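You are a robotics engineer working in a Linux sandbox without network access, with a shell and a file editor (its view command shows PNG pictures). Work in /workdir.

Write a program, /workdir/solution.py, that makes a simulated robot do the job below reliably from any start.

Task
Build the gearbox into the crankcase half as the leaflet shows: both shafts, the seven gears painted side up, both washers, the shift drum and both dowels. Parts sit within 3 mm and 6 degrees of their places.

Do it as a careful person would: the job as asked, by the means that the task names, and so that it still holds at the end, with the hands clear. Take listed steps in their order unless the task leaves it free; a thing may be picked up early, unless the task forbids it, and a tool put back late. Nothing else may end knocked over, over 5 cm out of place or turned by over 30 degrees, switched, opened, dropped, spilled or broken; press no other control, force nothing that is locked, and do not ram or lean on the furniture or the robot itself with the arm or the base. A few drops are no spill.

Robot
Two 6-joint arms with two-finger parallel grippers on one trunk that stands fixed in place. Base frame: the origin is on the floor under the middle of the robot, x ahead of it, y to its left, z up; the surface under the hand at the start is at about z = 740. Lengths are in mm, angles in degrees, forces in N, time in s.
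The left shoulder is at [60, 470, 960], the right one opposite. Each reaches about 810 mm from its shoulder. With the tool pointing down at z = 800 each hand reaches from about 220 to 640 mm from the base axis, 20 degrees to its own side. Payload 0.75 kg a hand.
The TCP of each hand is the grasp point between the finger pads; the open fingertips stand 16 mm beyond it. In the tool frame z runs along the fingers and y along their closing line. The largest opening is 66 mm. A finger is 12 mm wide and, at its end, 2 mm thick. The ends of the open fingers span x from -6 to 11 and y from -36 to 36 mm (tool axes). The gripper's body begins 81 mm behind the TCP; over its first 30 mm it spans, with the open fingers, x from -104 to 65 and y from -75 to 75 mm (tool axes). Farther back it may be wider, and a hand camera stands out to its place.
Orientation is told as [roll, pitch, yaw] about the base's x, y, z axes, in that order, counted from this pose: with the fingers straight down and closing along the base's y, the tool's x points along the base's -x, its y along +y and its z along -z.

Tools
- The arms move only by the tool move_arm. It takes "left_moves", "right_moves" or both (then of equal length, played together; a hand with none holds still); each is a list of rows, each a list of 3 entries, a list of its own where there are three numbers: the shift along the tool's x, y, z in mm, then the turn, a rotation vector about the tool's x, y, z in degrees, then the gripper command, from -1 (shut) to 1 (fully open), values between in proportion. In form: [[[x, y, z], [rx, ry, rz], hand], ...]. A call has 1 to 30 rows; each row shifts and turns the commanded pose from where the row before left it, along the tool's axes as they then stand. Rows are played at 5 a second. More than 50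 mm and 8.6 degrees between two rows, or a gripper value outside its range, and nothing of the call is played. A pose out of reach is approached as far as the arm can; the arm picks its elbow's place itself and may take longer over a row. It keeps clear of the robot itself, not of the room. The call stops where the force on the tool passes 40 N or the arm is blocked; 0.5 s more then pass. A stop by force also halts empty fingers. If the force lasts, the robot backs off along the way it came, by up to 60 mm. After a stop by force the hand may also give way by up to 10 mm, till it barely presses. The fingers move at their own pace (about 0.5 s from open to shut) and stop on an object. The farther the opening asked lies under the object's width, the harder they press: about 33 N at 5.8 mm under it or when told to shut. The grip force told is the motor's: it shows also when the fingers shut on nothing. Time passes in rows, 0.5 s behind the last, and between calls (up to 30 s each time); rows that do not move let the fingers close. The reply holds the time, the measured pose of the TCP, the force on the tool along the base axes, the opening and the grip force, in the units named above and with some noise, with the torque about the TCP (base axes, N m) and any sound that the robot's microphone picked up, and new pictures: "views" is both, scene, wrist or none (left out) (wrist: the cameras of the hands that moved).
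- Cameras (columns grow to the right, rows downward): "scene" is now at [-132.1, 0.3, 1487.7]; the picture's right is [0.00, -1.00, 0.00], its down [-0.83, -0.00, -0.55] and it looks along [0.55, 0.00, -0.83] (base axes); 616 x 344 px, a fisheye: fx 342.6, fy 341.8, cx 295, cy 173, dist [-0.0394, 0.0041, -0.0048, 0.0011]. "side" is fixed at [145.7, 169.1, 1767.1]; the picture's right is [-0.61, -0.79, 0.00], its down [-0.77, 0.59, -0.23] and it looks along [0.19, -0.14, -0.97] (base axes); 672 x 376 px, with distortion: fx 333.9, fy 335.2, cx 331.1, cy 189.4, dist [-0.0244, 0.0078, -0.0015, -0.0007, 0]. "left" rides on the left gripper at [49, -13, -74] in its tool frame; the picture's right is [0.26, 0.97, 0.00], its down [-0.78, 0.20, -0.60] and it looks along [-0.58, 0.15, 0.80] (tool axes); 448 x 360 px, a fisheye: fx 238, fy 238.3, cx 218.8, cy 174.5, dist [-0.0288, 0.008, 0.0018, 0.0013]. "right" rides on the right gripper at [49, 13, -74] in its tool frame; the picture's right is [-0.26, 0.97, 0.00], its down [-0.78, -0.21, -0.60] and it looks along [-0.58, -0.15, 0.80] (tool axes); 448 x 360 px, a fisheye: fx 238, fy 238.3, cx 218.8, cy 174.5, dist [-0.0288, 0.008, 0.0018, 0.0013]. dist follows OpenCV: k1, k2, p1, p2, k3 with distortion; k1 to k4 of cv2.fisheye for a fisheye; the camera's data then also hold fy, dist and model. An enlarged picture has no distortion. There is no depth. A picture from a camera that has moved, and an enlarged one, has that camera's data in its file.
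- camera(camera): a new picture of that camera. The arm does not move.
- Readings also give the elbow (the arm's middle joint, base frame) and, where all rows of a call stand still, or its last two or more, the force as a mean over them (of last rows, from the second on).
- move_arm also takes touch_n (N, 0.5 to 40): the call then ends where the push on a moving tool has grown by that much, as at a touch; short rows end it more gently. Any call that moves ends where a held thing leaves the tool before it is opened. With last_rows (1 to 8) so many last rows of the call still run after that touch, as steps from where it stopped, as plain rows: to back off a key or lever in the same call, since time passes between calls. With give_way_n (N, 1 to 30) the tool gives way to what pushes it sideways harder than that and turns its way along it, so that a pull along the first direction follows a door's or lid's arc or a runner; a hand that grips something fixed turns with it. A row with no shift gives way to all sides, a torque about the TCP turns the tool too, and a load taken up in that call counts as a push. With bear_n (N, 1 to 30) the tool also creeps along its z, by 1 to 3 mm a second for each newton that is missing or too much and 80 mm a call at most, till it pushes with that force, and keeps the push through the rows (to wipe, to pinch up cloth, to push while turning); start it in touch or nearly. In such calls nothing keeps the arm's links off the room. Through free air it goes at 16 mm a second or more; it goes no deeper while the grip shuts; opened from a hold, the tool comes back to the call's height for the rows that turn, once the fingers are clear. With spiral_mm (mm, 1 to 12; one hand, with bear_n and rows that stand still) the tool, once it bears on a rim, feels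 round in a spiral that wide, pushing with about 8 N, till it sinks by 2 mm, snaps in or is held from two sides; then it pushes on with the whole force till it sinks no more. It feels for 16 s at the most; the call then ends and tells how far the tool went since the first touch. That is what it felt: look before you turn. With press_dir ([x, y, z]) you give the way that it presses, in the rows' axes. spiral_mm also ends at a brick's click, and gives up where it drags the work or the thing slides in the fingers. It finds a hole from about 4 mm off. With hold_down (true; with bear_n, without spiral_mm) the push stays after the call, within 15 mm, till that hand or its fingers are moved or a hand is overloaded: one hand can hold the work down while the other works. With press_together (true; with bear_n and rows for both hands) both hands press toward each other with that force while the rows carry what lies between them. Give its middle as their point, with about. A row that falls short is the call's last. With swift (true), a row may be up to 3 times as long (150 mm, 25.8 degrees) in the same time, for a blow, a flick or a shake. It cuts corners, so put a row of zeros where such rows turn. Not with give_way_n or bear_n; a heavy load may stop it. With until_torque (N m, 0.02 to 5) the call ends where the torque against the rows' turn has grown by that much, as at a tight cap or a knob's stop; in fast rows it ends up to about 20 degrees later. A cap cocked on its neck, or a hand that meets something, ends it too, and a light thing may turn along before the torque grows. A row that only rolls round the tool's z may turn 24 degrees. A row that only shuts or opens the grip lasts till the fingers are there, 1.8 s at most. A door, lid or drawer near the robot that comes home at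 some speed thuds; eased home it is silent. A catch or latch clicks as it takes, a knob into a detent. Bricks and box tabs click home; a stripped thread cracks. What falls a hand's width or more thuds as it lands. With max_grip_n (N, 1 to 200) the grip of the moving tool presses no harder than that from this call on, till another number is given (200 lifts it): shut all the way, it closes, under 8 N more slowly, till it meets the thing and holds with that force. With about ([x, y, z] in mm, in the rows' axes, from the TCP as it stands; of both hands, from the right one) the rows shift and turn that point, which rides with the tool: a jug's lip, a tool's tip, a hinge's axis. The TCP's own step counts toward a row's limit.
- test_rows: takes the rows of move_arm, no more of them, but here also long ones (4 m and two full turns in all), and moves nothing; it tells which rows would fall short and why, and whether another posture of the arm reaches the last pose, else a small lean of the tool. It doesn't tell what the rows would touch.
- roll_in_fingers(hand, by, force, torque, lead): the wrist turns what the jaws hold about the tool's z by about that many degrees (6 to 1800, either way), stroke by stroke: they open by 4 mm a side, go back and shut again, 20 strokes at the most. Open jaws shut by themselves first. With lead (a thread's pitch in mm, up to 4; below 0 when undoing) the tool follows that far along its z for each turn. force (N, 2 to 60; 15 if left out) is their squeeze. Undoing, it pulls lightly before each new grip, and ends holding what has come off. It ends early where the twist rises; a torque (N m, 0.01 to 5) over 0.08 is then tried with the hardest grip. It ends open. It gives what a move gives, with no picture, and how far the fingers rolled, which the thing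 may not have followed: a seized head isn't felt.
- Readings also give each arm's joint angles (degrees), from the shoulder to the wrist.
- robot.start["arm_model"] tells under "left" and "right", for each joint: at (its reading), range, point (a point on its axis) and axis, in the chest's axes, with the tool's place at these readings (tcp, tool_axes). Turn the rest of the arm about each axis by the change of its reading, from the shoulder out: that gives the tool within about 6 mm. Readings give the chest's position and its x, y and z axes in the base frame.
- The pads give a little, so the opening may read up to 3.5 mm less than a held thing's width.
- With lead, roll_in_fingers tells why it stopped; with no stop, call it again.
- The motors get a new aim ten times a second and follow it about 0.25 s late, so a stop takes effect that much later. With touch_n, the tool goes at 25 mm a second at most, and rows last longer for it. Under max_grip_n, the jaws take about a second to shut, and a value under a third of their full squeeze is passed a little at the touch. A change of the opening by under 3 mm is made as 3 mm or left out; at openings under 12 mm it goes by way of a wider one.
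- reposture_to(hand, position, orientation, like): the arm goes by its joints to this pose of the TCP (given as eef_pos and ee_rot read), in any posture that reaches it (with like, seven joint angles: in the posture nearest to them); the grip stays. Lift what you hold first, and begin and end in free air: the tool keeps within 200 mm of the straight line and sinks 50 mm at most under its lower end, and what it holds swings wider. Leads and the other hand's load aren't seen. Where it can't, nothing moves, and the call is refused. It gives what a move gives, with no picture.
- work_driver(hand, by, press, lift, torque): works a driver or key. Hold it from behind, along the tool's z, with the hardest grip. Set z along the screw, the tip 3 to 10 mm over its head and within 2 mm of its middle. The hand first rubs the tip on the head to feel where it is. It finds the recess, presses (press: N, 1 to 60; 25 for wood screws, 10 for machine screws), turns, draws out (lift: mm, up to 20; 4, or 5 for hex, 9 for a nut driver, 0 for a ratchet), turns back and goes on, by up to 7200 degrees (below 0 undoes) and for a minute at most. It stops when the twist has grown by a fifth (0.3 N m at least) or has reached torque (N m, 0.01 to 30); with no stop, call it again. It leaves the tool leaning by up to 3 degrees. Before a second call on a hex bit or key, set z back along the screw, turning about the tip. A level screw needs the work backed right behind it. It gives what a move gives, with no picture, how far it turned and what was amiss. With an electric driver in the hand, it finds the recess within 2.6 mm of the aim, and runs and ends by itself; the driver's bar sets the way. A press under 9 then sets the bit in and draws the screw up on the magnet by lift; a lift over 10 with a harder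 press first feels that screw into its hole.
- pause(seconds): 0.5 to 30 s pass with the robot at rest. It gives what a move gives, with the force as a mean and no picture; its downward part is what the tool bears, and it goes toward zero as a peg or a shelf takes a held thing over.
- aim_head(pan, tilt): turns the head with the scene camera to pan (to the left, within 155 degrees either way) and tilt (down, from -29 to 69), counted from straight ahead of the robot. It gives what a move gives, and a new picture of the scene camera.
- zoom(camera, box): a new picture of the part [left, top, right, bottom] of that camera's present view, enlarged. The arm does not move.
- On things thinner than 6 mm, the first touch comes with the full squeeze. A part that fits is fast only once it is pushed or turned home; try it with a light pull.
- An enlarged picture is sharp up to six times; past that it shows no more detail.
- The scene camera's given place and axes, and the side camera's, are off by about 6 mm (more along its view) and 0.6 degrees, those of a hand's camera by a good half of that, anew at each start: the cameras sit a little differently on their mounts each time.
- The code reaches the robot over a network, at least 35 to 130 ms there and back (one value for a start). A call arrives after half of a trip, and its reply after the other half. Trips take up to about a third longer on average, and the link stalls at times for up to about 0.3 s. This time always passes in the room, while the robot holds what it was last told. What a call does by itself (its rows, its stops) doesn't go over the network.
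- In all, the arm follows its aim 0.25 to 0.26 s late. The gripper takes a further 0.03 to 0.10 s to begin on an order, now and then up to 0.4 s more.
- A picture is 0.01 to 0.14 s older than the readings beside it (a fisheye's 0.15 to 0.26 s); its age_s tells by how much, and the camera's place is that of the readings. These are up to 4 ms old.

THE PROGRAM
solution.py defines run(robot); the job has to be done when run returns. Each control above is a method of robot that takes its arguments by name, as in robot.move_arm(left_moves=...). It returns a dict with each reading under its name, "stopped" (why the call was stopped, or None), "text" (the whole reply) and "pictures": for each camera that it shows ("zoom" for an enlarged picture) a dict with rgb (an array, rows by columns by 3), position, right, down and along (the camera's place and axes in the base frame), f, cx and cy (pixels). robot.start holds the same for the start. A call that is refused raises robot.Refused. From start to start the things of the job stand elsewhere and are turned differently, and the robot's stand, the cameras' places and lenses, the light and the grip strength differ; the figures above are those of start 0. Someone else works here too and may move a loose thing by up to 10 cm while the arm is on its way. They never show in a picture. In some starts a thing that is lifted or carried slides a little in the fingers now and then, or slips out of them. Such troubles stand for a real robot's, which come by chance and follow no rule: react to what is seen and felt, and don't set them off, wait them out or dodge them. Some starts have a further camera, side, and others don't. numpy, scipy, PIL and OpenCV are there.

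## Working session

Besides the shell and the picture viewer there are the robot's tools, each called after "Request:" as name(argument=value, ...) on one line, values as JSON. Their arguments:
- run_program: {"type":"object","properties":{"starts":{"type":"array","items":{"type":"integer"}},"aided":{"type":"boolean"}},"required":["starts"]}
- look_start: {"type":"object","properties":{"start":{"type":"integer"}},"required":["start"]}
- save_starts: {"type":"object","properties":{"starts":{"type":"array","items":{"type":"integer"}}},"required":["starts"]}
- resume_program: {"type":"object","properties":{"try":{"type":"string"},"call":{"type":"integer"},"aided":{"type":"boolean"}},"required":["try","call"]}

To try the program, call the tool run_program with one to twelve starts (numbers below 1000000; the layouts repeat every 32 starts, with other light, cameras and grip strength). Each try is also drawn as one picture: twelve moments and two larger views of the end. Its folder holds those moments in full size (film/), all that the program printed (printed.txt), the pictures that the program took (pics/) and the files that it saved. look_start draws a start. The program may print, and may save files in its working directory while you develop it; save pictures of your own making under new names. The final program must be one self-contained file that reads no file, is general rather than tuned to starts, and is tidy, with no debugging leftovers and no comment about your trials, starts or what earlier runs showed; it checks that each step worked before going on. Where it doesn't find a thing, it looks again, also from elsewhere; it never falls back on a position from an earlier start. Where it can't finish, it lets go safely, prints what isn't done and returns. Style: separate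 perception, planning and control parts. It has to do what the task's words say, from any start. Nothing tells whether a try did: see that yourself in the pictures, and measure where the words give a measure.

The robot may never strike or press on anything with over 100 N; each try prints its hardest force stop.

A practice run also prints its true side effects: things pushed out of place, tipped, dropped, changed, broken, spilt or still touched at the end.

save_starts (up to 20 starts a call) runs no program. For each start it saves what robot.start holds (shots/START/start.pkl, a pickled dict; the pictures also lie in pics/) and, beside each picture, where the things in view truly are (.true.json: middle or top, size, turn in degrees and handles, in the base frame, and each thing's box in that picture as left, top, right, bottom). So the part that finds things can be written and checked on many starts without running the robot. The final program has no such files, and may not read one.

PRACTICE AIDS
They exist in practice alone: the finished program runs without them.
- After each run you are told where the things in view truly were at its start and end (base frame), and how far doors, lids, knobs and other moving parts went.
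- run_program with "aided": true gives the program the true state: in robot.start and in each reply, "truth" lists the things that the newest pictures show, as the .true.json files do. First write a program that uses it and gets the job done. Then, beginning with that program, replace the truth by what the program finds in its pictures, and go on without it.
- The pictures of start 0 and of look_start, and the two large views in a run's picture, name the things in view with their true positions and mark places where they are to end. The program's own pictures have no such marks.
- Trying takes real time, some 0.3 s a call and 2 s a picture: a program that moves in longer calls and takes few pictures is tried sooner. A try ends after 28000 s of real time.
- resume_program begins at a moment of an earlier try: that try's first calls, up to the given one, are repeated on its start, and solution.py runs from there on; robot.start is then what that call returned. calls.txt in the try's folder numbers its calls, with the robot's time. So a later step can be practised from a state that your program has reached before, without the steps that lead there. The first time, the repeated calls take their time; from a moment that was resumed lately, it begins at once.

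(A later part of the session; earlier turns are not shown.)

View /workdir/view/a.png

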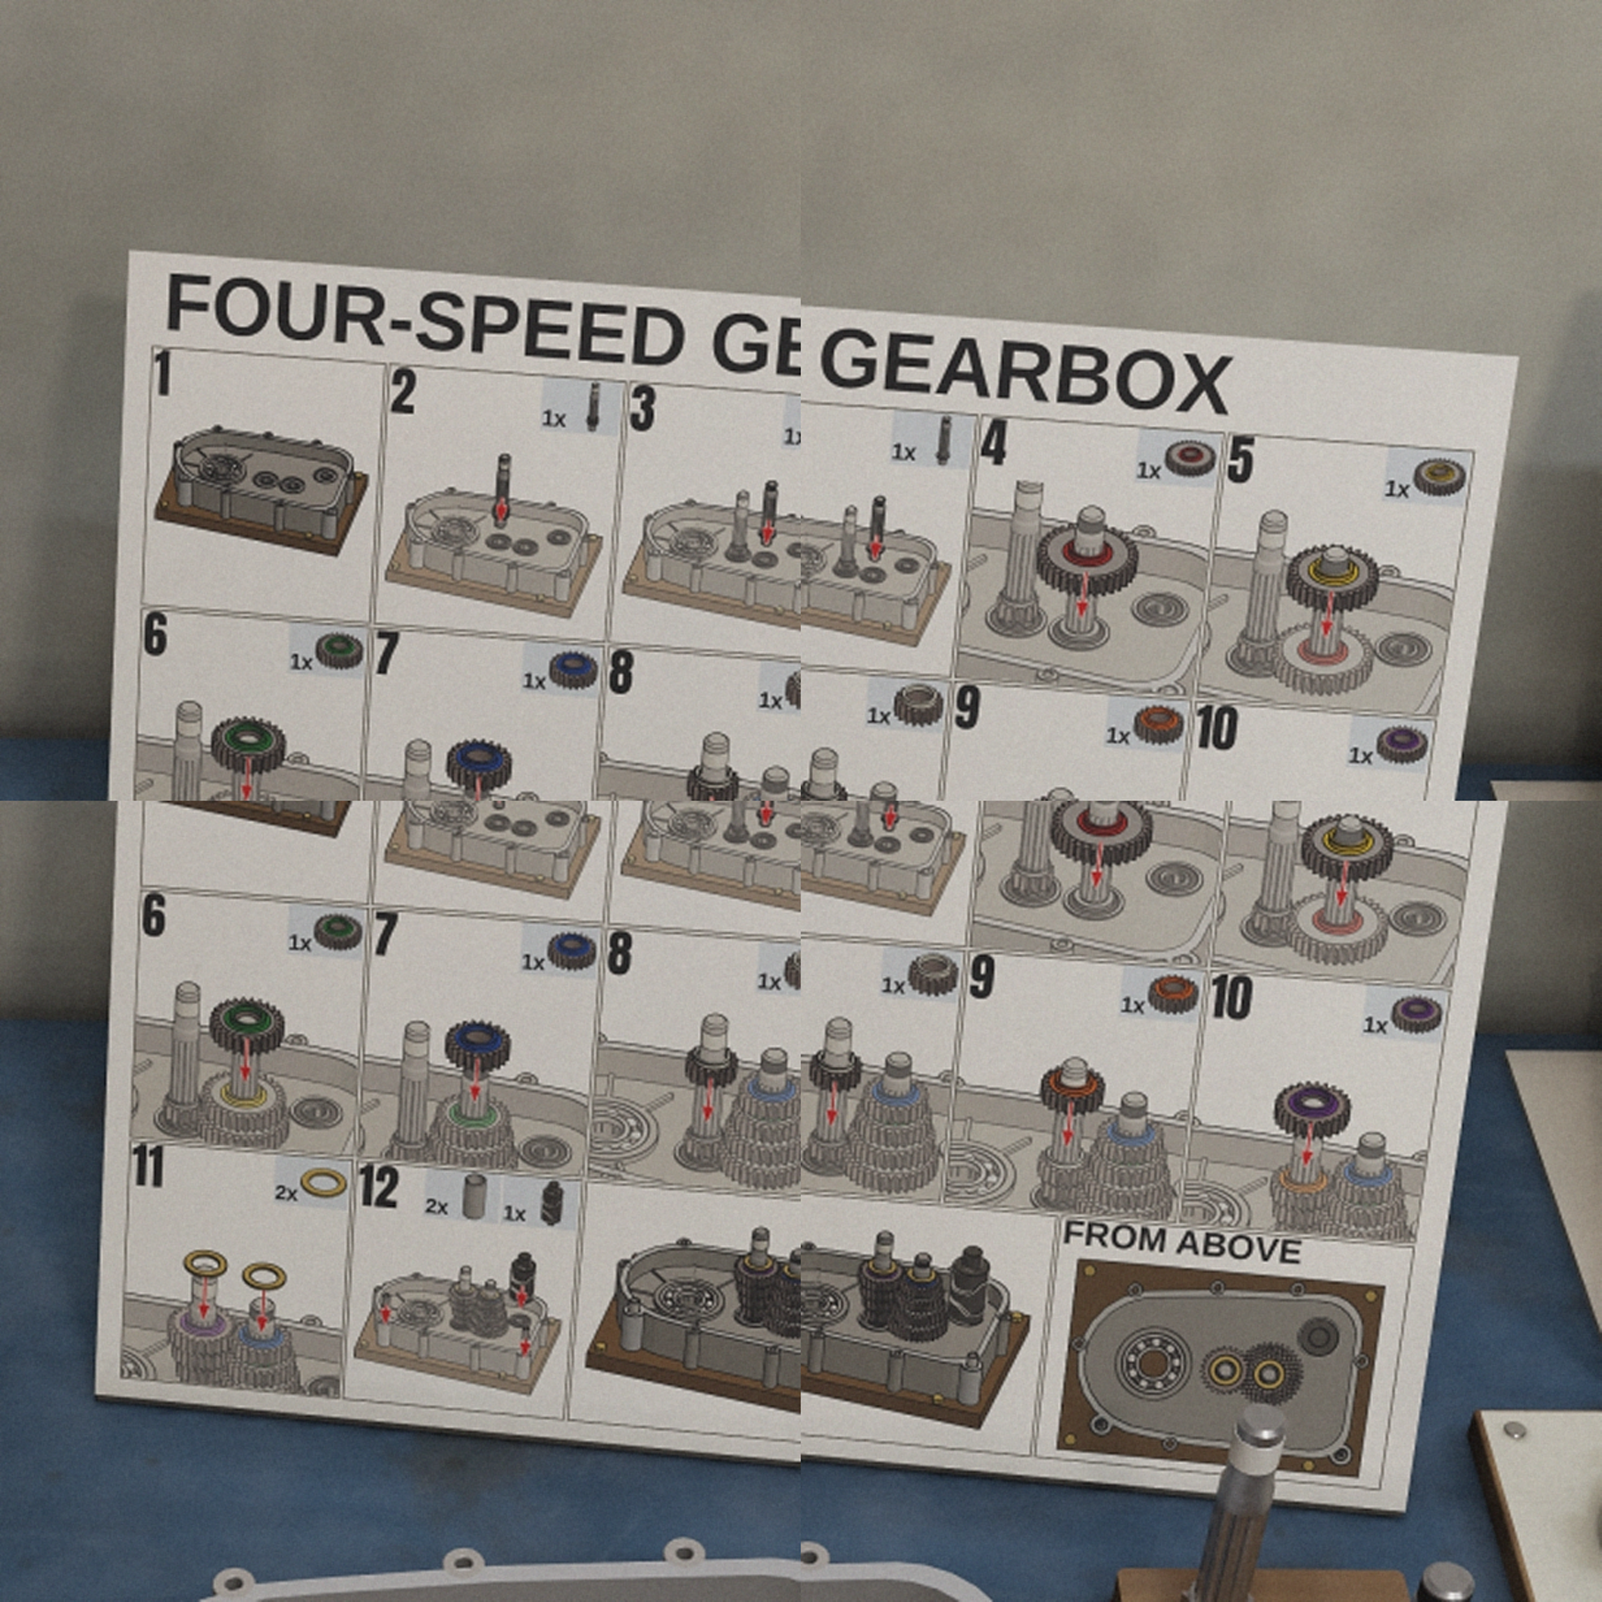

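View /workdir/view/b.png

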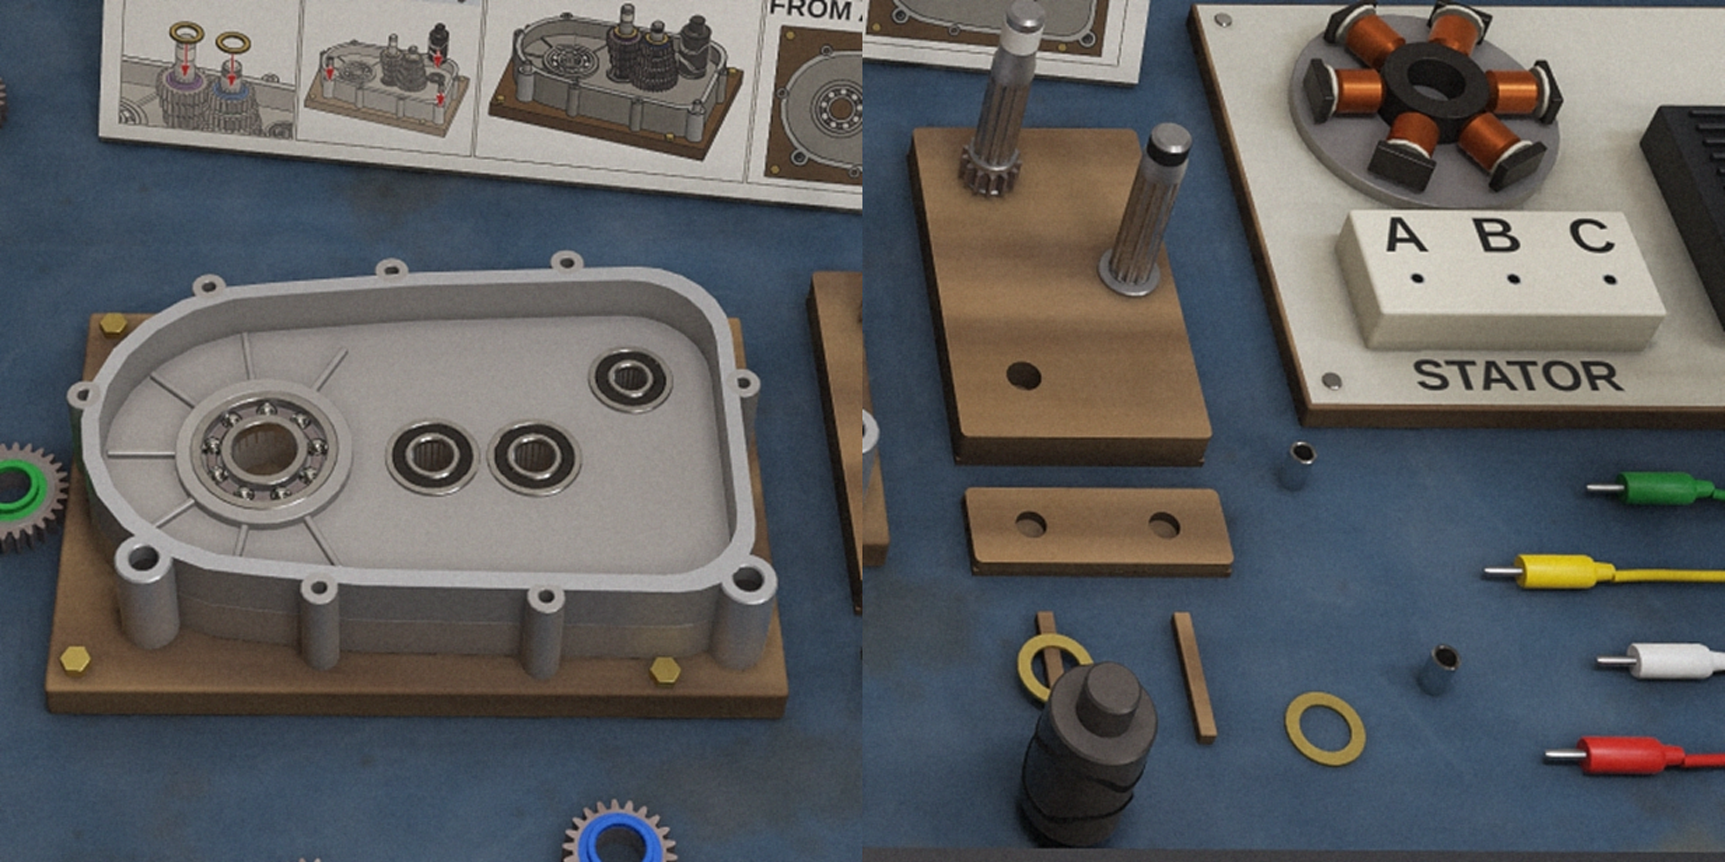

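View /workdir/view/c.png

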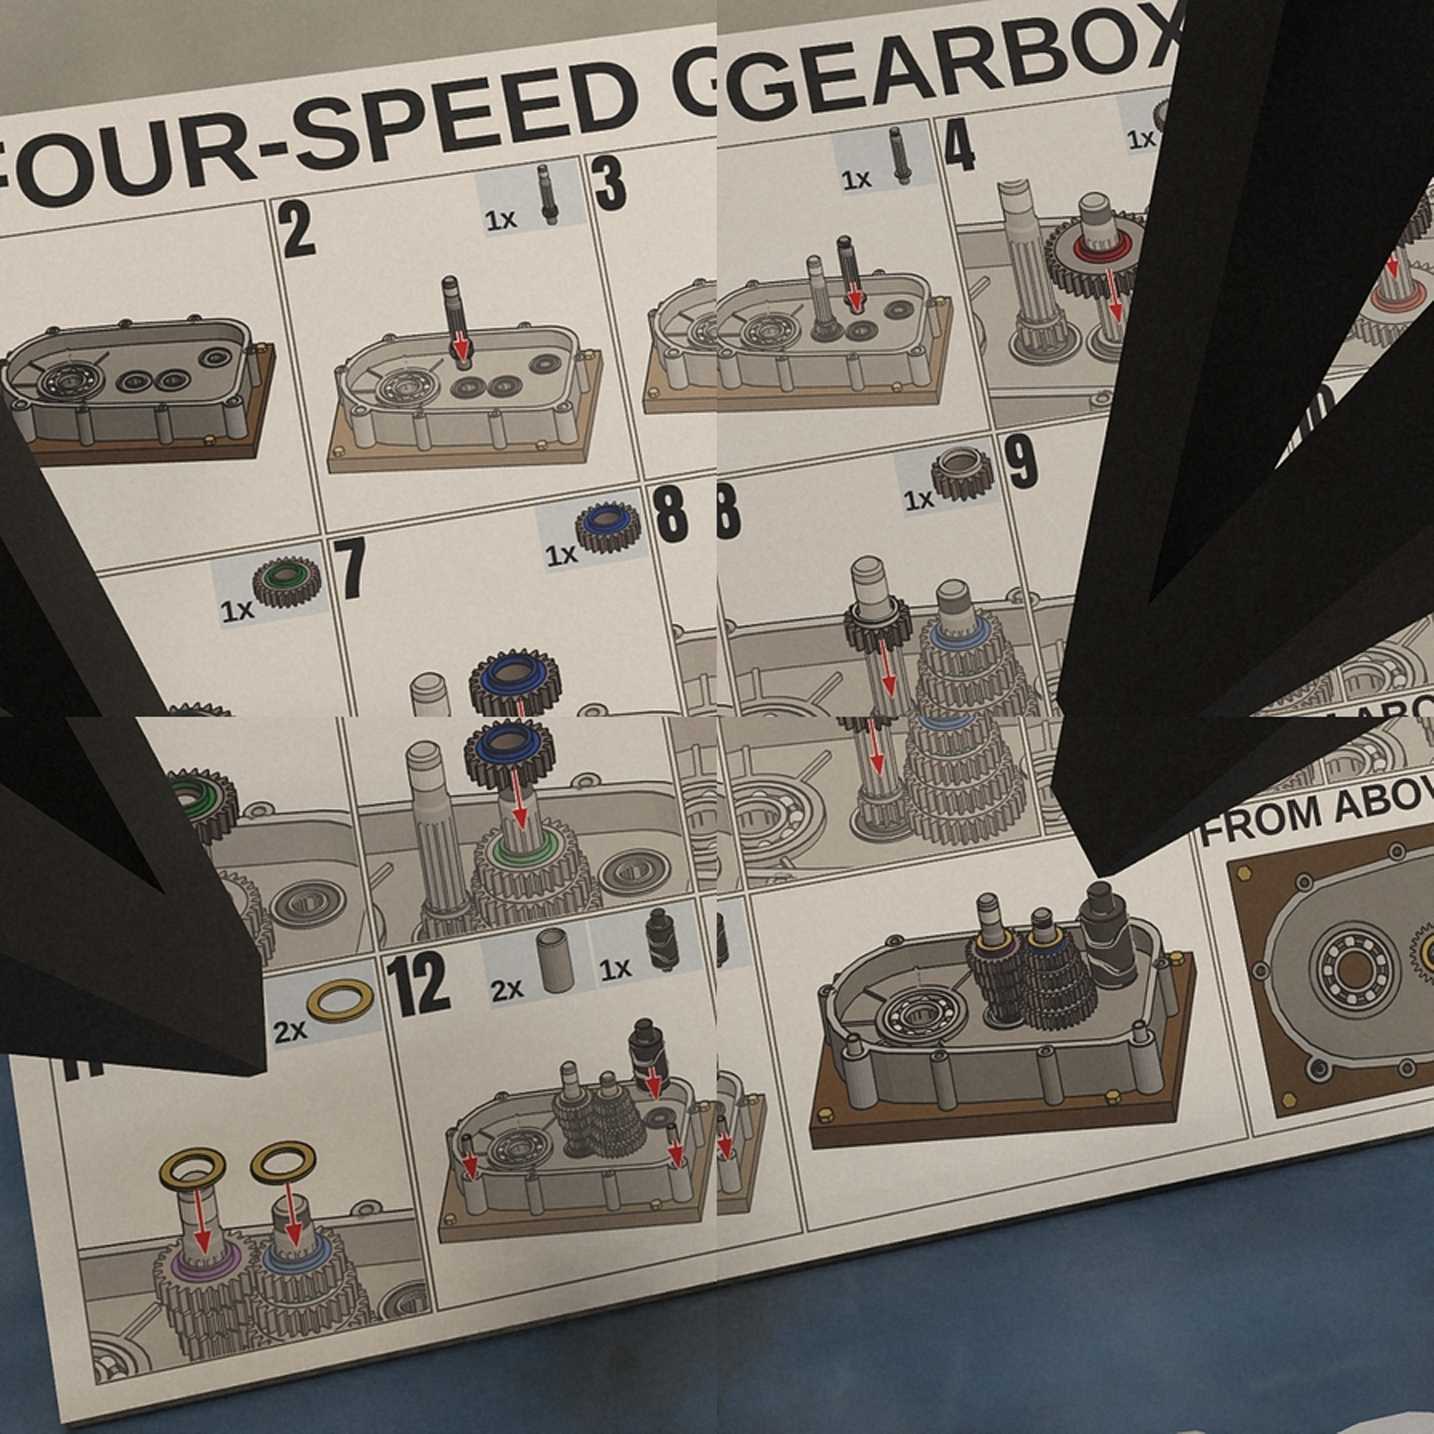

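```bash
cd /workdir; cat > dev/xbase.py <<'E'
import numpy as np, pickle, time, cv2
from scipy.spatial.transform import Rotation as Rot
R0=np.diag([-1.,1,-1])
def rot(rpy): return Rot.from_euler('xyz',rpy,degrees=True).as_matrix()@R0
class X:
    def __init__(s,robot):
        s.robot=robot; s.last=robot.start; s.log=[('start',{},robot.start)]
        s.cmd={h:(np.array(s.last[h+'_eef_pos']),rot(s.last[h+'_ee_rot'])) for h in ('left','right')}
        s.g={'left':1,'right':1}
    def call(s,name,**k):
        r=getattr(s.robot,name)(**k)
        s.log.append((name,k,dict(r)))
        if 'left_eef_pos' in r: s.last=r
        return r
    def pose(s,h): return np.array(s.last[h+'_eef_pos']),rot(s.last[h+'_ee_rot'])
    def sync(s,h): s.cmd[h]=s.pose(h)
    def go(s,hand,p,R=None,g=None,step=45,still=0,**k):
        p=np.array(p,float)
        p0,Ra=s.cmd[hand]
        if R is None: R=Ra
        if g is None: g=s.g[hand]
        s.g[hand]=g
        dr=Rot.from_matrix(Ra.T@R).as_rotvec()
        n=int(max(1,np.ceil(np.linalg.norm(p-p0)/step),np.ceil(np.degrees(np.linalg.norm(dr))/8)))
        rows=[];Rc=Ra
        for i in range(n):
            rows.append([(Rc.T@(p-p0)/n).tolist(),np.degrees(dr/n).tolist(),g])
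            Rc=Rc@Rot.from_rotvec(dr/n).as_matrix()
        rows+=[[[0,0,0],[0,0,0],g]]*still
        while rows:
            r=s.call('move_arm',**{hand+'_moves':rows[:30]},**k); rows=rows[30:]
            if r['stopped']: break
        s.cmd[hand]=(p,R)
        s.show(hand,'go')
        if r['stopped']: print('   STOPPED',r['stopped'])
        return r
    def show(s,h,tag=''):
        r=s.last
        print(f"{len(s.log)-1:3d} {tag} t={r['time_s']} {h} cmd={np.round(s.cmd[h][0],1)} pos={r[h+'_eef_pos']} rot={r[h+'_ee_rot']} F={r[h+'_wrist_force']} w={r[h+'_width']} gf={r[h+'_grip_force']}")
    def save(s,name='log.pkl'):
        pickle.dump(s.log,open(name,'wb'))
E
cat > dev/exp1.py <<'E'
def run(robot):
    x=X(robot)
    x.go('left',[300,420,1000],rot([0,0,0]))
    x.go('right',[300,-420,1000],rot([0,0,0]))
    x.call('aim_head',pan=0,tilt=55)
    for b in ([240,115,305,195],[300,115,365,195],[355,110,420,175],[355,170,430,235]):
        x.call('zoom',camera='scene',box=b)
    def tiles(h):
        x.call('pause',seconds=2)
        x.call('camera',camera=h)
        for b in ([95,20,225,150],[215,20,345,150],[95,130,225,260],[215,130,345,260]):
            x.call('zoom',camera=h,box=b)
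    x.go('right',[400,-200,1000],rot([0,0,0]))
    for p,r in (([430,0,960],[0,30,0]),([380,-60,900],[0,0,15]),([440,-70,900],[0,25,10]),([440,60,900],[0,25,10]),([430,-70,900],[0,10,90]),([430,30,900],[0,10,-70])):
        x.go('right',p,rot(r)); tiles('right')
    x.go('right',[400,-50,950],rot([0,0,0]))
    for g in (1,0.5,0,-0.5,-1):
        x.go('right',[400,-50,950],g=g,still=3)
        x.call('camera',camera='right')
        x.call('zoom',camera='right',box=[120,80,340,240])
    x.call('zoom',camera='scene',box=[270,60,370,160])
    x.go('right',[400,-50,950],rot([0,0,90]),g=1)
    x.call('zoom',camera='scene',box=[270,60,370,160])
    x.go('right',[400,-50,950],rot([0,0,0]),g=1)
    x.call('zoom',camera='scene',box=[270,60,370,160])
    x.save()
E
cat dev/xbase.py dev/exp1.py > solution.py
```

```text
(no output)
```

Request:
run_program(starts=[0], aided=true)

```text
start 0: the program ran to its end; ended at 54 s after 71 calls; force stops 0; side effects: none; picture: runs/004_start0/film.png
truly, at the start (base frame, mm): main shaft middle [500.0, -205.0, 803.0], turned 90.0 degrees; countershaft middle [450.0, -255.0, 795.0], turned 90.0 degrees; red marked gear middle [456.0, 224.0, 748.0], turned 156.0 degrees; yellow marked gear middle [637.0, 203.0, 748.0], turned -73.0 degrees; green marked gear middle [419.0, 149.0, 748.0], turned -180.0 degrees; blue marked gear middle [269.0, -80.0, 748.0], turned -63.0 degrees; white marked gear middle [239.0, 162.0, 748.0], turned 0.0 degrees; orange marked gear middle [247.0, 27.0, 748.0], turned -61.0 degrees; purple marked gear middle [302.0, 195.0, 748.0], turned 158.0 degrees; thrust washer middle [282.0, -200.0, 748.0], turned 90.0 degrees; case dowel middle [282.0, -336.0, 750.0], turned 117.0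 degrees; thrust washer middle [264.0, -293.0, 741.0], turned 56.0 degrees; case dowel middle [366.0, -306.0, 750.0], turned 103.0 degrees; shift drum middle [232.0, -195.0, 785.0], turned 158.0 degrees; yellow bullet plug middle [324.0, -386.0, 746.0], turned 0.0 degrees; red bullet plug middle [252.0, -386.0, 746.0], turned 0.0 degrees
truly, at the end (base frame, mm): main shaft middle [500.0, -205.0, 803.0], turned 90.0 degrees; countershaft middle [450.0, -255.0, 795.0], turned 90.0 degrees; red marked gear middle [456.0, 224.0, 748.0], turned 156.0 degrees; yellow marked gear middle [637.0, 203.0, 748.0], turned -73.0 degrees; green marked gear middle [419.0, 149.0, 748.0], turned -180.0 degrees; blue marked gear middle [269.0, -80.0, 748.0], turned -63.0 degrees; white marked gear middle [239.0, 162.0, 748.0], turned 0.0 degrees; orange marked gear middle [247.0, 27.0, 748.0], turned -61.0 degrees; purple marked gear middle [302.0, 195.0, 748.0], turned 158.0 degrees; thrust washer middle [282.0, -200.0, 748.0], turned 90.0 degrees; case dowel middle [282.0, -336.0, 750.0], turned 117.0 degrees; thrust washer middle [264.0, -293.0, 741.0], turned 56.0 degrees; case dowel middle [366.0, -306.0, 750.0], turned 103.0 degrees; shift drum middle [232.0, -195.0, 785.0], turned 158.0 degrees; yellow bullet plug middle [324.0, -386.0, 746.0], turned 0.0 degrees; red bullet plug middle [252.0, -386.0, 746.0], turned 0.0 degrees
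  1 go t=2.0 left cmd=[ 300.  420. 1000.] pos=[302.2, 418.0, 998.9] rot=[-0.5, 0.3, -0.2] F=[7.7, -1.3, 1.2] w=66.0 gf=0.0
  2 go t=3.8 right cmd=[ 300. -420. 1000.] pos=[301.3, -417.4, 997.7] rot=[0.3, 0.7, 0.0] F=[7.1, 1.8, 2.7] w=66.0 gf=0.1
  8 go t=7.0 right cmd=[ 400. -200. 1000.] pos=[398.7, -202.5, 1002.0] rot=[0.4, 0.0, -0.1] F=[-6.5, -4.8, -3.1] w=66.0 gf=0.0
  9 go t=8.2 right cmd=[430.   0. 960.] pos=[419.2, -85.5, 978.8] rot=[0.1, 17.1, 0.0] F=[-6.6, -5.7, -0.7] w=66.0 gf=0.1
 16 go t=12.8 right cmd=[380. -60. 900.] pos=[382.4, -144.7, 899.2] rot=[-3.8, -11.0, 15.0] F=[7.3, 7.4, -1.9] w=66.0 gf=0.0
 23 go t=17.2 right cmd=[440. -70. 900.] pos=[439.3, -154.6, 922.5] rot=[-2.3, 11.9, 9.3] F=[-10.5, -7.9, -1.3] w=66.0 gf=0.0
 30 go t=21.4 right cmd=[440.  60. 900.] pos=[441.0, -78.8, 921.8] rot=[-2.3, 12.1, 9.3] F=[-6.9, -6.9, -0.3] w=66.0 gf=0.1
 37 go t=27.1 right cmd=[430. -70. 900.] pos=[428.9, -206.7, 908.0] rot=[-11.8, 10.7, 87.6] F=[7.9, 7.8, -0.2] w=66.0 gf=0.0
 44 go t=34.7 right cmd=[430.  30. 900.] pos=[429.9, -109.5, 911.4] rot=[11.0, 5.2, -68.2] F=[5.5, 4.2, -0.1] w=66.0 gf=0.1
 51 go t=40.0 right cmd=[400. -50. 950.] pos=[391.3, -187.6, 952.6] rot=[-0.4, -11.8, -0.3] F=[6.8, 7.0, -0.2] w=66.0 gf=0.0
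 52 go t=41.3 right cmd=[400. -50. 950.] pos=[390.2, -188.7, 952.5] rot=[-0.5, -11.8, -0.1] F=[7.7, 7.1, -0.3] w=66.0 gf=0.1
 55 go t=43.0 right cmd=[400. -50. 950.] pos=[389.9, -189.3, 952.5] rot=[-0.7, -11.8, 0.1] F=[5.3, 4.7, -2.9] w=50.0 gf=0.0
 58 go t=44.5 right cmd=[400. -50. 950.] pos=[389.8, -189.3, 952.7] rot=[-0.7, -11.8, 0.1] F=[3.9, 4.8, -2.1] w=33.0 gf=0.0
 61 go t=46.0 right cmd=[400. -50. 950.] pos=[389.7, -189.4, 952.9] rot=[-0.7, -11.8, 0.1] F=[5.2, 4.1, -2.4] w=16.0 gf=0.0
 64 go t=47.7 right cmd=[400. -50. 950.] pos=[389.6, -189.5, 953.0] rot=[-0.7, -11.8, 0.1] F=[4.9, 5.1, 0.0] w=0.0 gf=26.1
 68 go t=50.9 right cmd=[400. -50. 950.] pos=[389.1, -189.6, 952.6] rot=[-11.8, 0.6, 89.6] F=[0.8, 0.4, -2.5] w=66.0 gf=0.1
 70 go t=53.9 right cmd=[400. -50. 950.] pos=[389.4, -189.6, 953.4] rot=[-0.8, -11.9, 0.5] F=[1.8, 2.5, -2.6] w=66.0 gf=0.1
```

```bash
cd /workdir; ls runs; d=$(ls -d runs/* | tail -1); ls $d; cat $d/printed.txt; ls $d/pics | grep png | tr '\n' ' '
```

```text
003_start0
004_start0
calls.txt
film
film.png
log.pkl
pics
printed.txt
solution.py
  1 go t=2.0 left cmd=[ 300.  420. 1000.] pos=[302.2, 418.0, 998.9] rot=[-0.5, 0.3, -0.2] F=[7.7, -1.3, 1.2] w=66.0 gf=0.0
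  2 go t=3.8 right cmd=[ 300. -420. 1000.] pos=[301.3, -417.4, 997.7] rot=[0.3, 0.7, 0.0] F=[7.1, 1.8, 2.7] w=66.0 gf=0.1
  8 go t=7.0 right cmd=[ 400. -200. 1000.] pos=[398.7, -202.5, 1002.0] rot=[0.4, 0.0, -0.1] F=[-6.5, -4.8, -3.1] w=66.0 gf=0.0
  9 go t=8.2 right cmd=[430.   0. 960.] pos=[419.2, -85.5, 978.8] rot=[0.1, 17.1, 0.0] F=[-6.6, -5.7, -0.7] w=66.0 gf=0.1
 16 go t=12.8 right cmd=[380. -60. 900.] pos=[382.4, -144.7, 899.2] rot=[-3.8, -11.0, 15.0] F=[7.3, 7.4, -1.9] w=66.0 gf=0.0
 23 go t=17.2 right cmd=[440. -70. 900.] pos=[439.3, -154.6, 922.5] rot=[-2.3, 11.9, 9.3] F=[-10.5, -7.9, -1.3] w=66.0 gf=0.0
 30 go t=21.4 right cmd=[440.  60. 900.] pos=[441.0, -78.8, 921.8] rot=[-2.3, 12.1, 9.3] F=[-6.9, -6.9, -0.3] w=66.0 gf=0.1
 37 go t=27.1 right cmd=[430. -70. 900.] pos=[428.9, -206.7, 908.0] rot=[-11.8, 10.7, 87.6] F=[7.9, 7.8, -0.2] w=66.0 gf=0.0
 44 go t=34.7 right cmd=[430.  30. 900.] pos=[429.9, -109.5, 911.4] rot=[11.0, 5.2, -68.2] F=[5.5, 4.2, -0.1] w=66.0 gf=0.1
 51 go t=40.0 right cmd=[400. -50. 950.] pos=[391.3, -187.6, 952.6] rot=[-0.4, -11.8, -0.3] F=[6.8, 7.0, -0.2] w=66.0 gf=0.0
 52 go t=41.3 right cmd=[400. -50. 950.] pos=[390.2, -188.7, 952.5] rot=[-0.5, -11.8, -0.1] F=[7.7, 7.1, -0.3] w=66.0 gf=0.1
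 55 go t=43.0 right cmd=[400. -50. 950.] pos=[389.9, -189.3, 952.5] rot=[-0.7, -11.8, 0.1] F=[5.3, 4.7, -2.9] w=50.0 gf=0.0
 58 go t=44.5 right cmd=[400. -50. 950.] pos=[389.8, -189.3, 952.7] rot=[-0.7, -11.8, 0.1] F=[3.9, 4.8, -2.1] w=33.0 gf=0.0
 61 go t=46.0 right cmd=[400. -50. 950.] pos=[389.7, -189.4, 952.9] rot=[-0.7, -11.8, 0.1] F=[5.2, 4.1, -2.4] w=16.0 gf=0.0
 64 go t=47.7 right cmd=[400. -50. 950.] pos=[389.6, -189.5, 953.0] rot=[-0.7, -11.8, 0.1] F=[4.9, 5.1, 0.0] w=0.0 gf=26.1
 68 go t=50.9 right cmd=[400. -50. 950.] pos=[389.1, -189.6, 952.6] rot=[-11.8, 0.6, 89.6] F=[0.8, 0.4, -2.5] w=66.0 gf=0.1
 70 go t=53.9 right cmd=[400. -50. 950.] pos=[389.4, -189.6, 953.4] rot=[-0.8, -11.9, 0.5] F=[1.8, 2.5, -2.6] w=66.0 gf=0.1
000_left.png 000_right.png 000_scene.png 000_side.png 003_scene.png 004_zoom.png 005_zoom.png 006_zoom.png 007_zoom.png 012_right.png 013_zoom.png 014_zoom.png 015_zoom.png 016_zoom.png 019_right.png 020_zoom.png 021_zoom.png 022_zoom.png 023_zoom.png 027_right.png 028_zoom.png 029_zoom.png 030_zoom.png 031_zoom.png 035_right.png 036_zoom.png 037_zoom.png 038_zoom.png 039_zoom.png 043_right.png 044_zoom.png 045_zoom.png 046_zoom.png 047_zoom.png 051_right.png 052_zoom.png 053_zoom.png 054_zoom.png 055_zoom.png 059_right.png 060_zoom.png 062_right.png 063_zoom.png 065_right.png 066_zoom.png 069_right.png 070_zoom.png 072_right.png 073_zoom.png 074_zoom.png 076_zoom.png 079_zoom.png 
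```

```bash
cd /workdir; python3 -c "
import pickle
L=pickle.load(open('runs/004_start0/log.pkl','rb'))
for i in (9,30): print(L[i][2]['text'], L[i][2]['stopped'], list(L[i][2].keys()));print()
"
```

```text
time_s: 8.2
left_eef_pos: [300.4, 420.0, 997.7]
left_ee_rot: [-0.6, 0.6, 0.1]
left_wrist_force: [6.3, -3.0, 0.0]
left_torque: [0.02, -0.08, 0.01]
left_width: 66.0
left_grip_force: 0.0
left_joint angles: [11.2, -19.8, 0.0, 122.4, 0.7, 78.0, 11.1]
left_elbow: [15.0, 479.0, 1262.0]
right_eef_pos: [419.2, -85.5, 978.8]
right_ee_rot: [0.1, 17.1, 0.0]
right_wrist_force: [-6.6, -5.7, -0.7]
right_torque: [0.01, -0.08, -0.01]
right_width: 66.0
right_grip_force: 0.1
right_joint angles: [42.6, 56.0, 0.0, 16.4, 13.3, 119.7, 47.9]
right_elbow: [268.0, -279.1, 1078.9]
right hand out of reach, approached as far as the arm can: row 3 (row 3: the arm is stretched; short by 5.0 mm and 1.0 degrees)
right joints allow a turn about the tool's z of: [120.0, -220.0]
chest position: [-0.1, 0.1, 960.0]
chest axes: [[1.0, 0.0, 0.0], [0.0, 1.0, 0.0], [0.0, 0.0, 1.0]]
head pan, tilt: [0.0, 55.1] None ['stopped', 'text', 'time_s', 'left_eef_pos', 'left_ee_rot', 'left_wrist_force', 'left_torque', 'left_width', 'left_grip_force', 'left_joint angles', 'left_elbow', 'right_eef_pos', 'right_ee_rot', 'right_wrist_force', 'right_torque', 'right_width', 'right_grip_force', 'right_joint angles', 'right_elbow', 'right hand out of reach, approached as far as the arm can', "right joints allow a turn about the tool's z of", 'chest position', 'chest axes', 'head pan, tilt', 'truth', 'pictures']

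time_s: 21.4
left_eef_pos: [299.4, 420.2, 997.5]
left_ee_rot: [-0.6, 0.6, 0.1]
left_wrist_force: [3.8, -1.6, -0.6]
left_torque: [0.03, -0.04, -0.03]
left_width: 66.0
left_grip_force: 0.1
left_joint angles: [11.2, -20.0, 0.0, 122.5, 0.7, 78.0, 11.1]
left_elbow: [13.9, 479.0, 1262.2]
right_eef_pos: [441.0, -78.8, 921.8]
right_ee_rot: [-2.3, 12.1, 9.3]
right_wrist_force: [-6.9, -6.9, -0.3]
right_torque: [0.14, -0.22, 0.04]
right_width: 66.0
right_grip_force: 0.1
right_joint angles: [44.0, 61.3, 0.0, 16.2, 5.4, 113.7, 36.0]
right_elbow: [270.0, -268.2, 1052.1]
right hand out of reach, approached as far as the arm can: row 2 (row 2: the arm is stretched; short by 10.0 mm and 0.0 degrees)
right joints allow a turn about the tool's z of: [130.0, -210.0]
chest position: [-0.1, 0.1, 960.0]
chest axes: [[1.0, 0.0, 0.0], [0.0, 1.0, 0.0], [0.0, 0.0, 1.0]]
head pan, tilt: [0.0, 55.1] None ['stopped', 'text', 'time_s', 'left_eef_pos', 'left_ee_rot', 'left_wrist_force', 'left_torque', 'left_width', 'left_grip_force', 'left_joint angles', 'left_elbow', 'right_eef_pos', 'right_ee_rot', 'right_wrist_force', 'right_torque', 'right_width', 'right_grip_force', 'right_joint angles', 'right_elbow', 'right hand out of reach, approached as far as the arm can', "right joints allow a turn about the tool's z of", 'chest position', 'chest axes', 'head pan, tilt', 'truth', 'pictures']
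```

```bash
cd /workdir; cat > dev/mt.py <<'E'
import sys,cv2,numpy as np
# usage: mt.py out cols scale files...
out,cols,sc=sys.argv[1],int(sys.argv[2]),float(sys.argv[3])
ims=[]
for f in sys.argv[4:]:
    im=cv2.imread(f); im=cv2.resize(im,None,fx=sc,fy=sc,interpolation=cv2.INTER_CUBIC if sc>=1 else cv2.INTER_AREA)
    cv2.putText(im,f.split('/')[-1][:-4],(3,14),0,0.45,(0,255,255),1); ims.append(im)
H=max(i.shape[0] for i in ims);W=max(i.shape[1] for i in ims)
rows=(len(ims)+cols-1)//cols
M=np.zeros((rows*H,cols*W,3),np.uint8)
for k,i in enumerate(ims): M[k//cols*H:k//cols*H+i.shape[0],k%cols*W:k%cols*W+i.shape[1]]=i
cv2.imwrite(out,M)
E
d=runs/004_start0/pics; python3 dev/mt.py view/a.png 4 1 $d/{012,019,027,035,043,051}_right.png $d/{059,062,065,069,072}_right.png $d/073_zoom.png; python3 dev/mt.py view/b.png 3 1 $d/{074,076,079}_zoom.png
```

```text
(no output)
```

View /workdir/view/a.png

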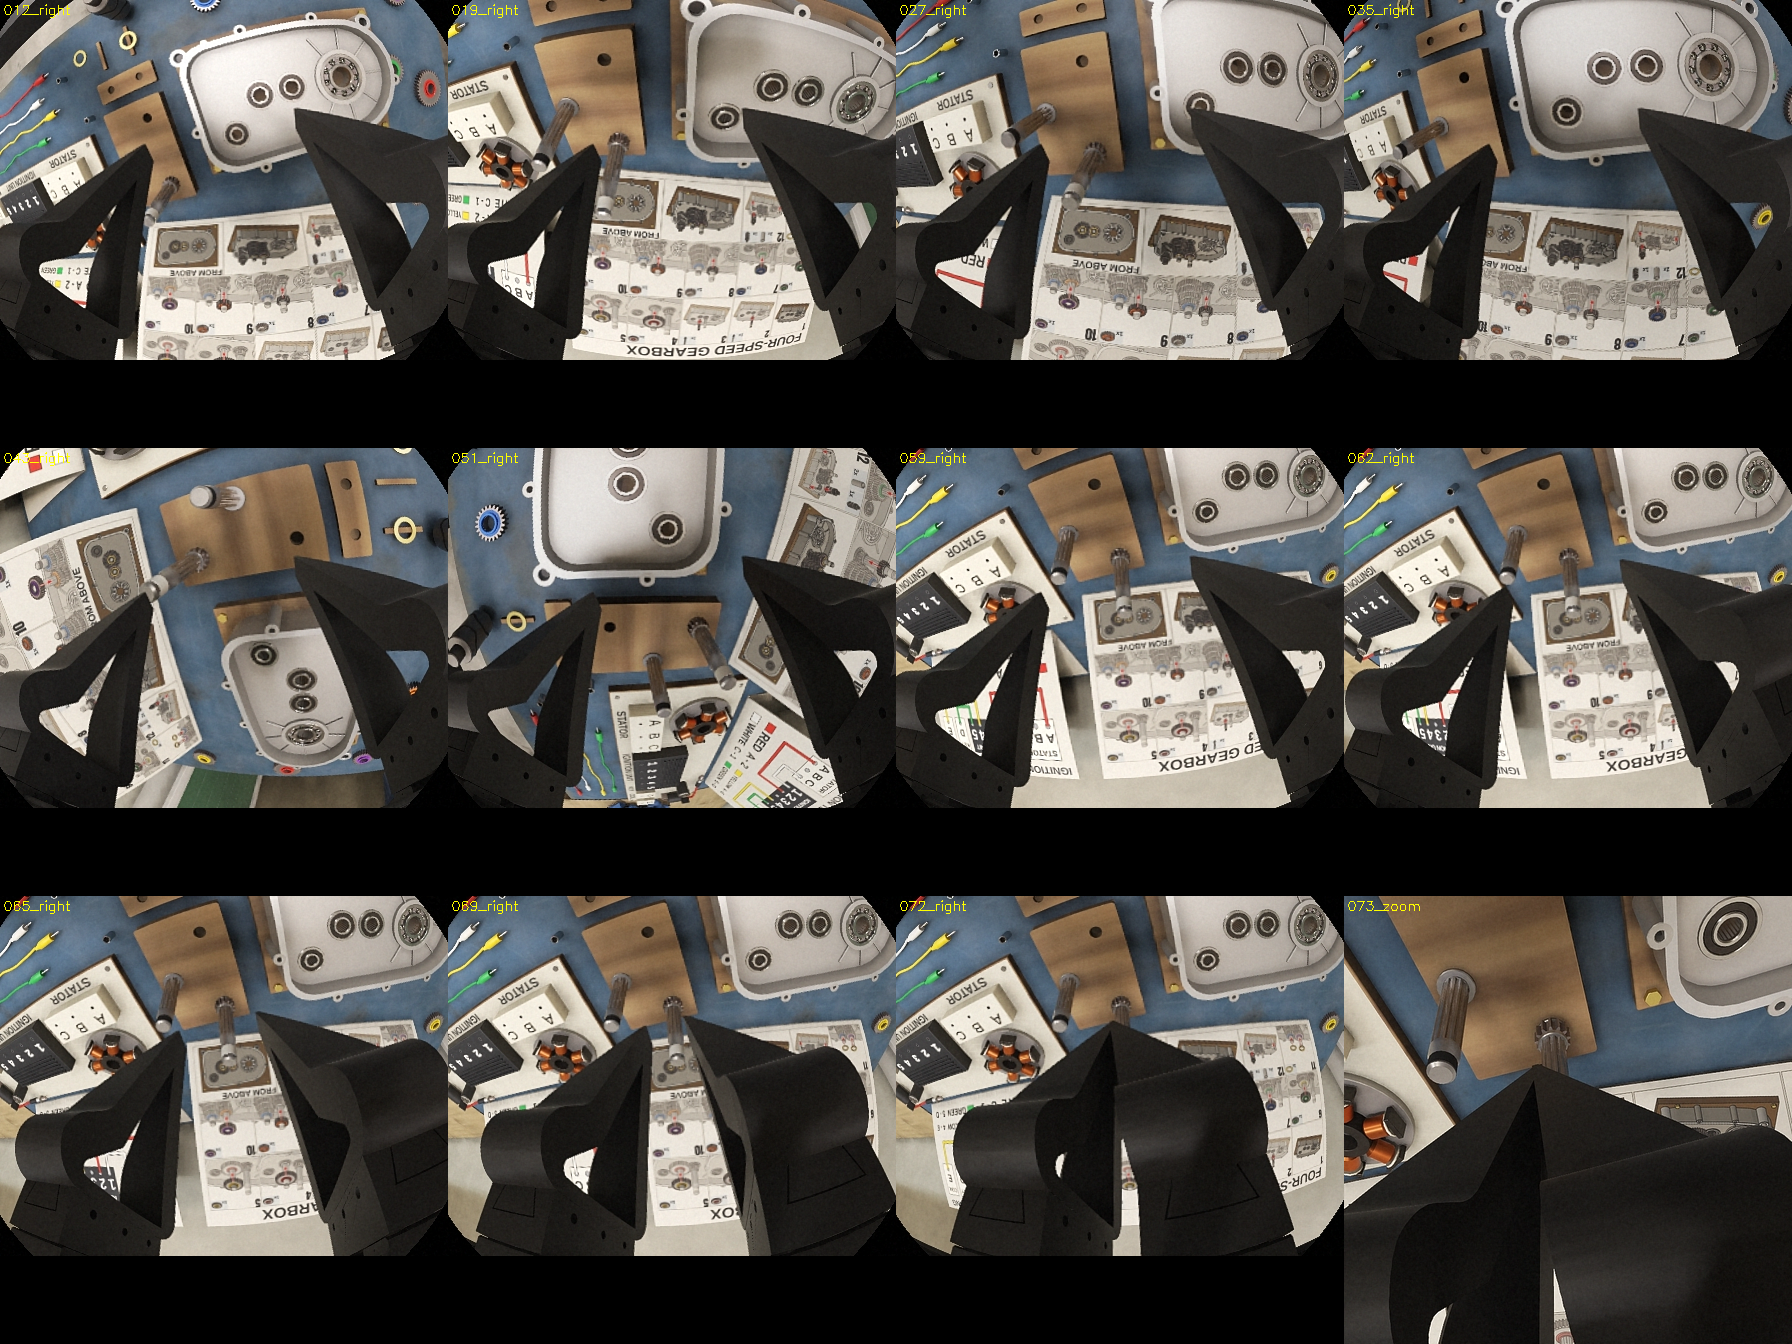

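View /workdir/view/b.png

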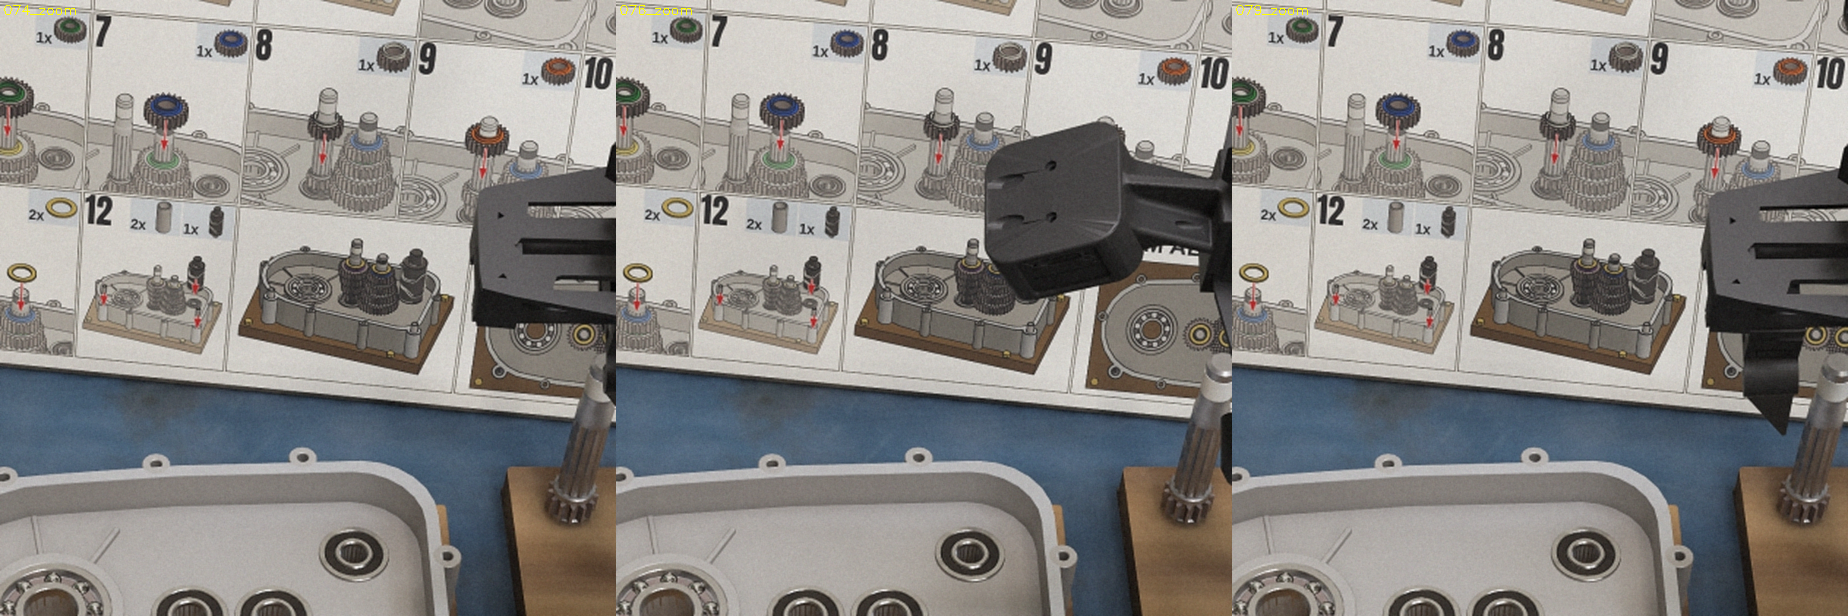

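```bash
cd /workdir; d=runs/004_start0/pics; python3 dev/mt.py view/a.png 2 1.4 $d/{004,005,006,007}_zoom.png; cat $d/004_zoom.json; python3 - <<'E'
import pickle,numpy as np
for i in (0,1,12):
    s=pickle.load(open(f'shots/{i}/start.pkl','rb'))
    for h in ('left','right'):
        m=s['arm_model'][h];P=np.array(m['point'])
        print(i,h,m['at'],m['range'],np.linalg.norm(P[3]-P[1]),np.linalg.norm(P[5]-P[3]),np.linalg.norm(np.array(m['tcp'])-P[5]),P[1])
E
```

```text
{"position": [-130.7, 0.1, 1489.3], "right": [0.0001, -1.0, 0.0], "down": [-0.8199, -0.0001, -0.5726], "along": [0.5726, 0.0001, -0.8199], "f": 2297.9, "cx": 462.3, "cy": 432.0, "age_s": 0.174}0 left [52.19, 18.43, 0.0, 75.85, 0.0, 86.51, 52.12] [[-175.0, 175.0], [-104.0, 70.0], [0.0, 0.0], [2.0, 178.0], [-175.0, 175.0], [-105.0, 126.0], [-175.0, 175.0]] 305.88501107442323 299.9583471083943 199.71745041432908 [ 60. 470.   0.]
0 right [50.32, 8.06, 0.0, 79.87, 0.06, 92.78, 50.25] [[-175.0, 175.0], [-104.0, 70.0], [0.0, 0.0], [2.0, 178.0], [-175.0, 175.0], [-105.0, 126.0], [-175.0, 175.0]] 305.85164704477233 300.0320649530646 199.71452125471495 [  60. -470.    0.]
1 left [53.7, 25.62, 0.0, 64.22, 0.0, 91.11, 53.61] [[-175.0, 175.0], [-104.0, 70.0], [0.0, 0.0], [2.0, 178.0], [-175.0, 175.0], [-105.0, 126.0], [-175.0, 175.0]] 305.8853379944845 300.01606623646006 199.7272890718742 [ 60. 470.   0.]
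1 right [38.01, -3.97, 0.0, 90.72, -0.1, 93.75, 37.86] [[-175.0, 175.0], [-104.0, 70.0], [0.0, 0.0], [2.0, 178.0], [-175.0, 175.0], [-105.0, 126.0], [-175.0, 175.0]] 305.84662823055606 300.05927747696785 199.70726075934243 [  60. -470.    0.]
12 left [42.64, 15.5, 0.0, 80.1, 0.05, 85.04, 42.48] [[-175.0, 175.0], [-104.0, 70.0], [0.0, 0.0], [2.0, 178.0], [-175.0, 175.0], [-105.0, 126.0], [-175.0, 175.0]] 305.8854687624111 299.94581177272676 199.81213676851567 [ 60. 470.   0.]
12 right [-38.67, 23.09, 0.0, 68.21, -0.06, 90.35, -38.65] [[-175.0, 175.0], [-104.0, 70.0], [0.0, 0.0], [2.0, 178.0], [-175.0, 175.0], [-105.0, 126.0], [-175.0, 175.0]] 305.81564708170185 300.02439900781405 199.6819471058914 [  60. -470.    0.]
```

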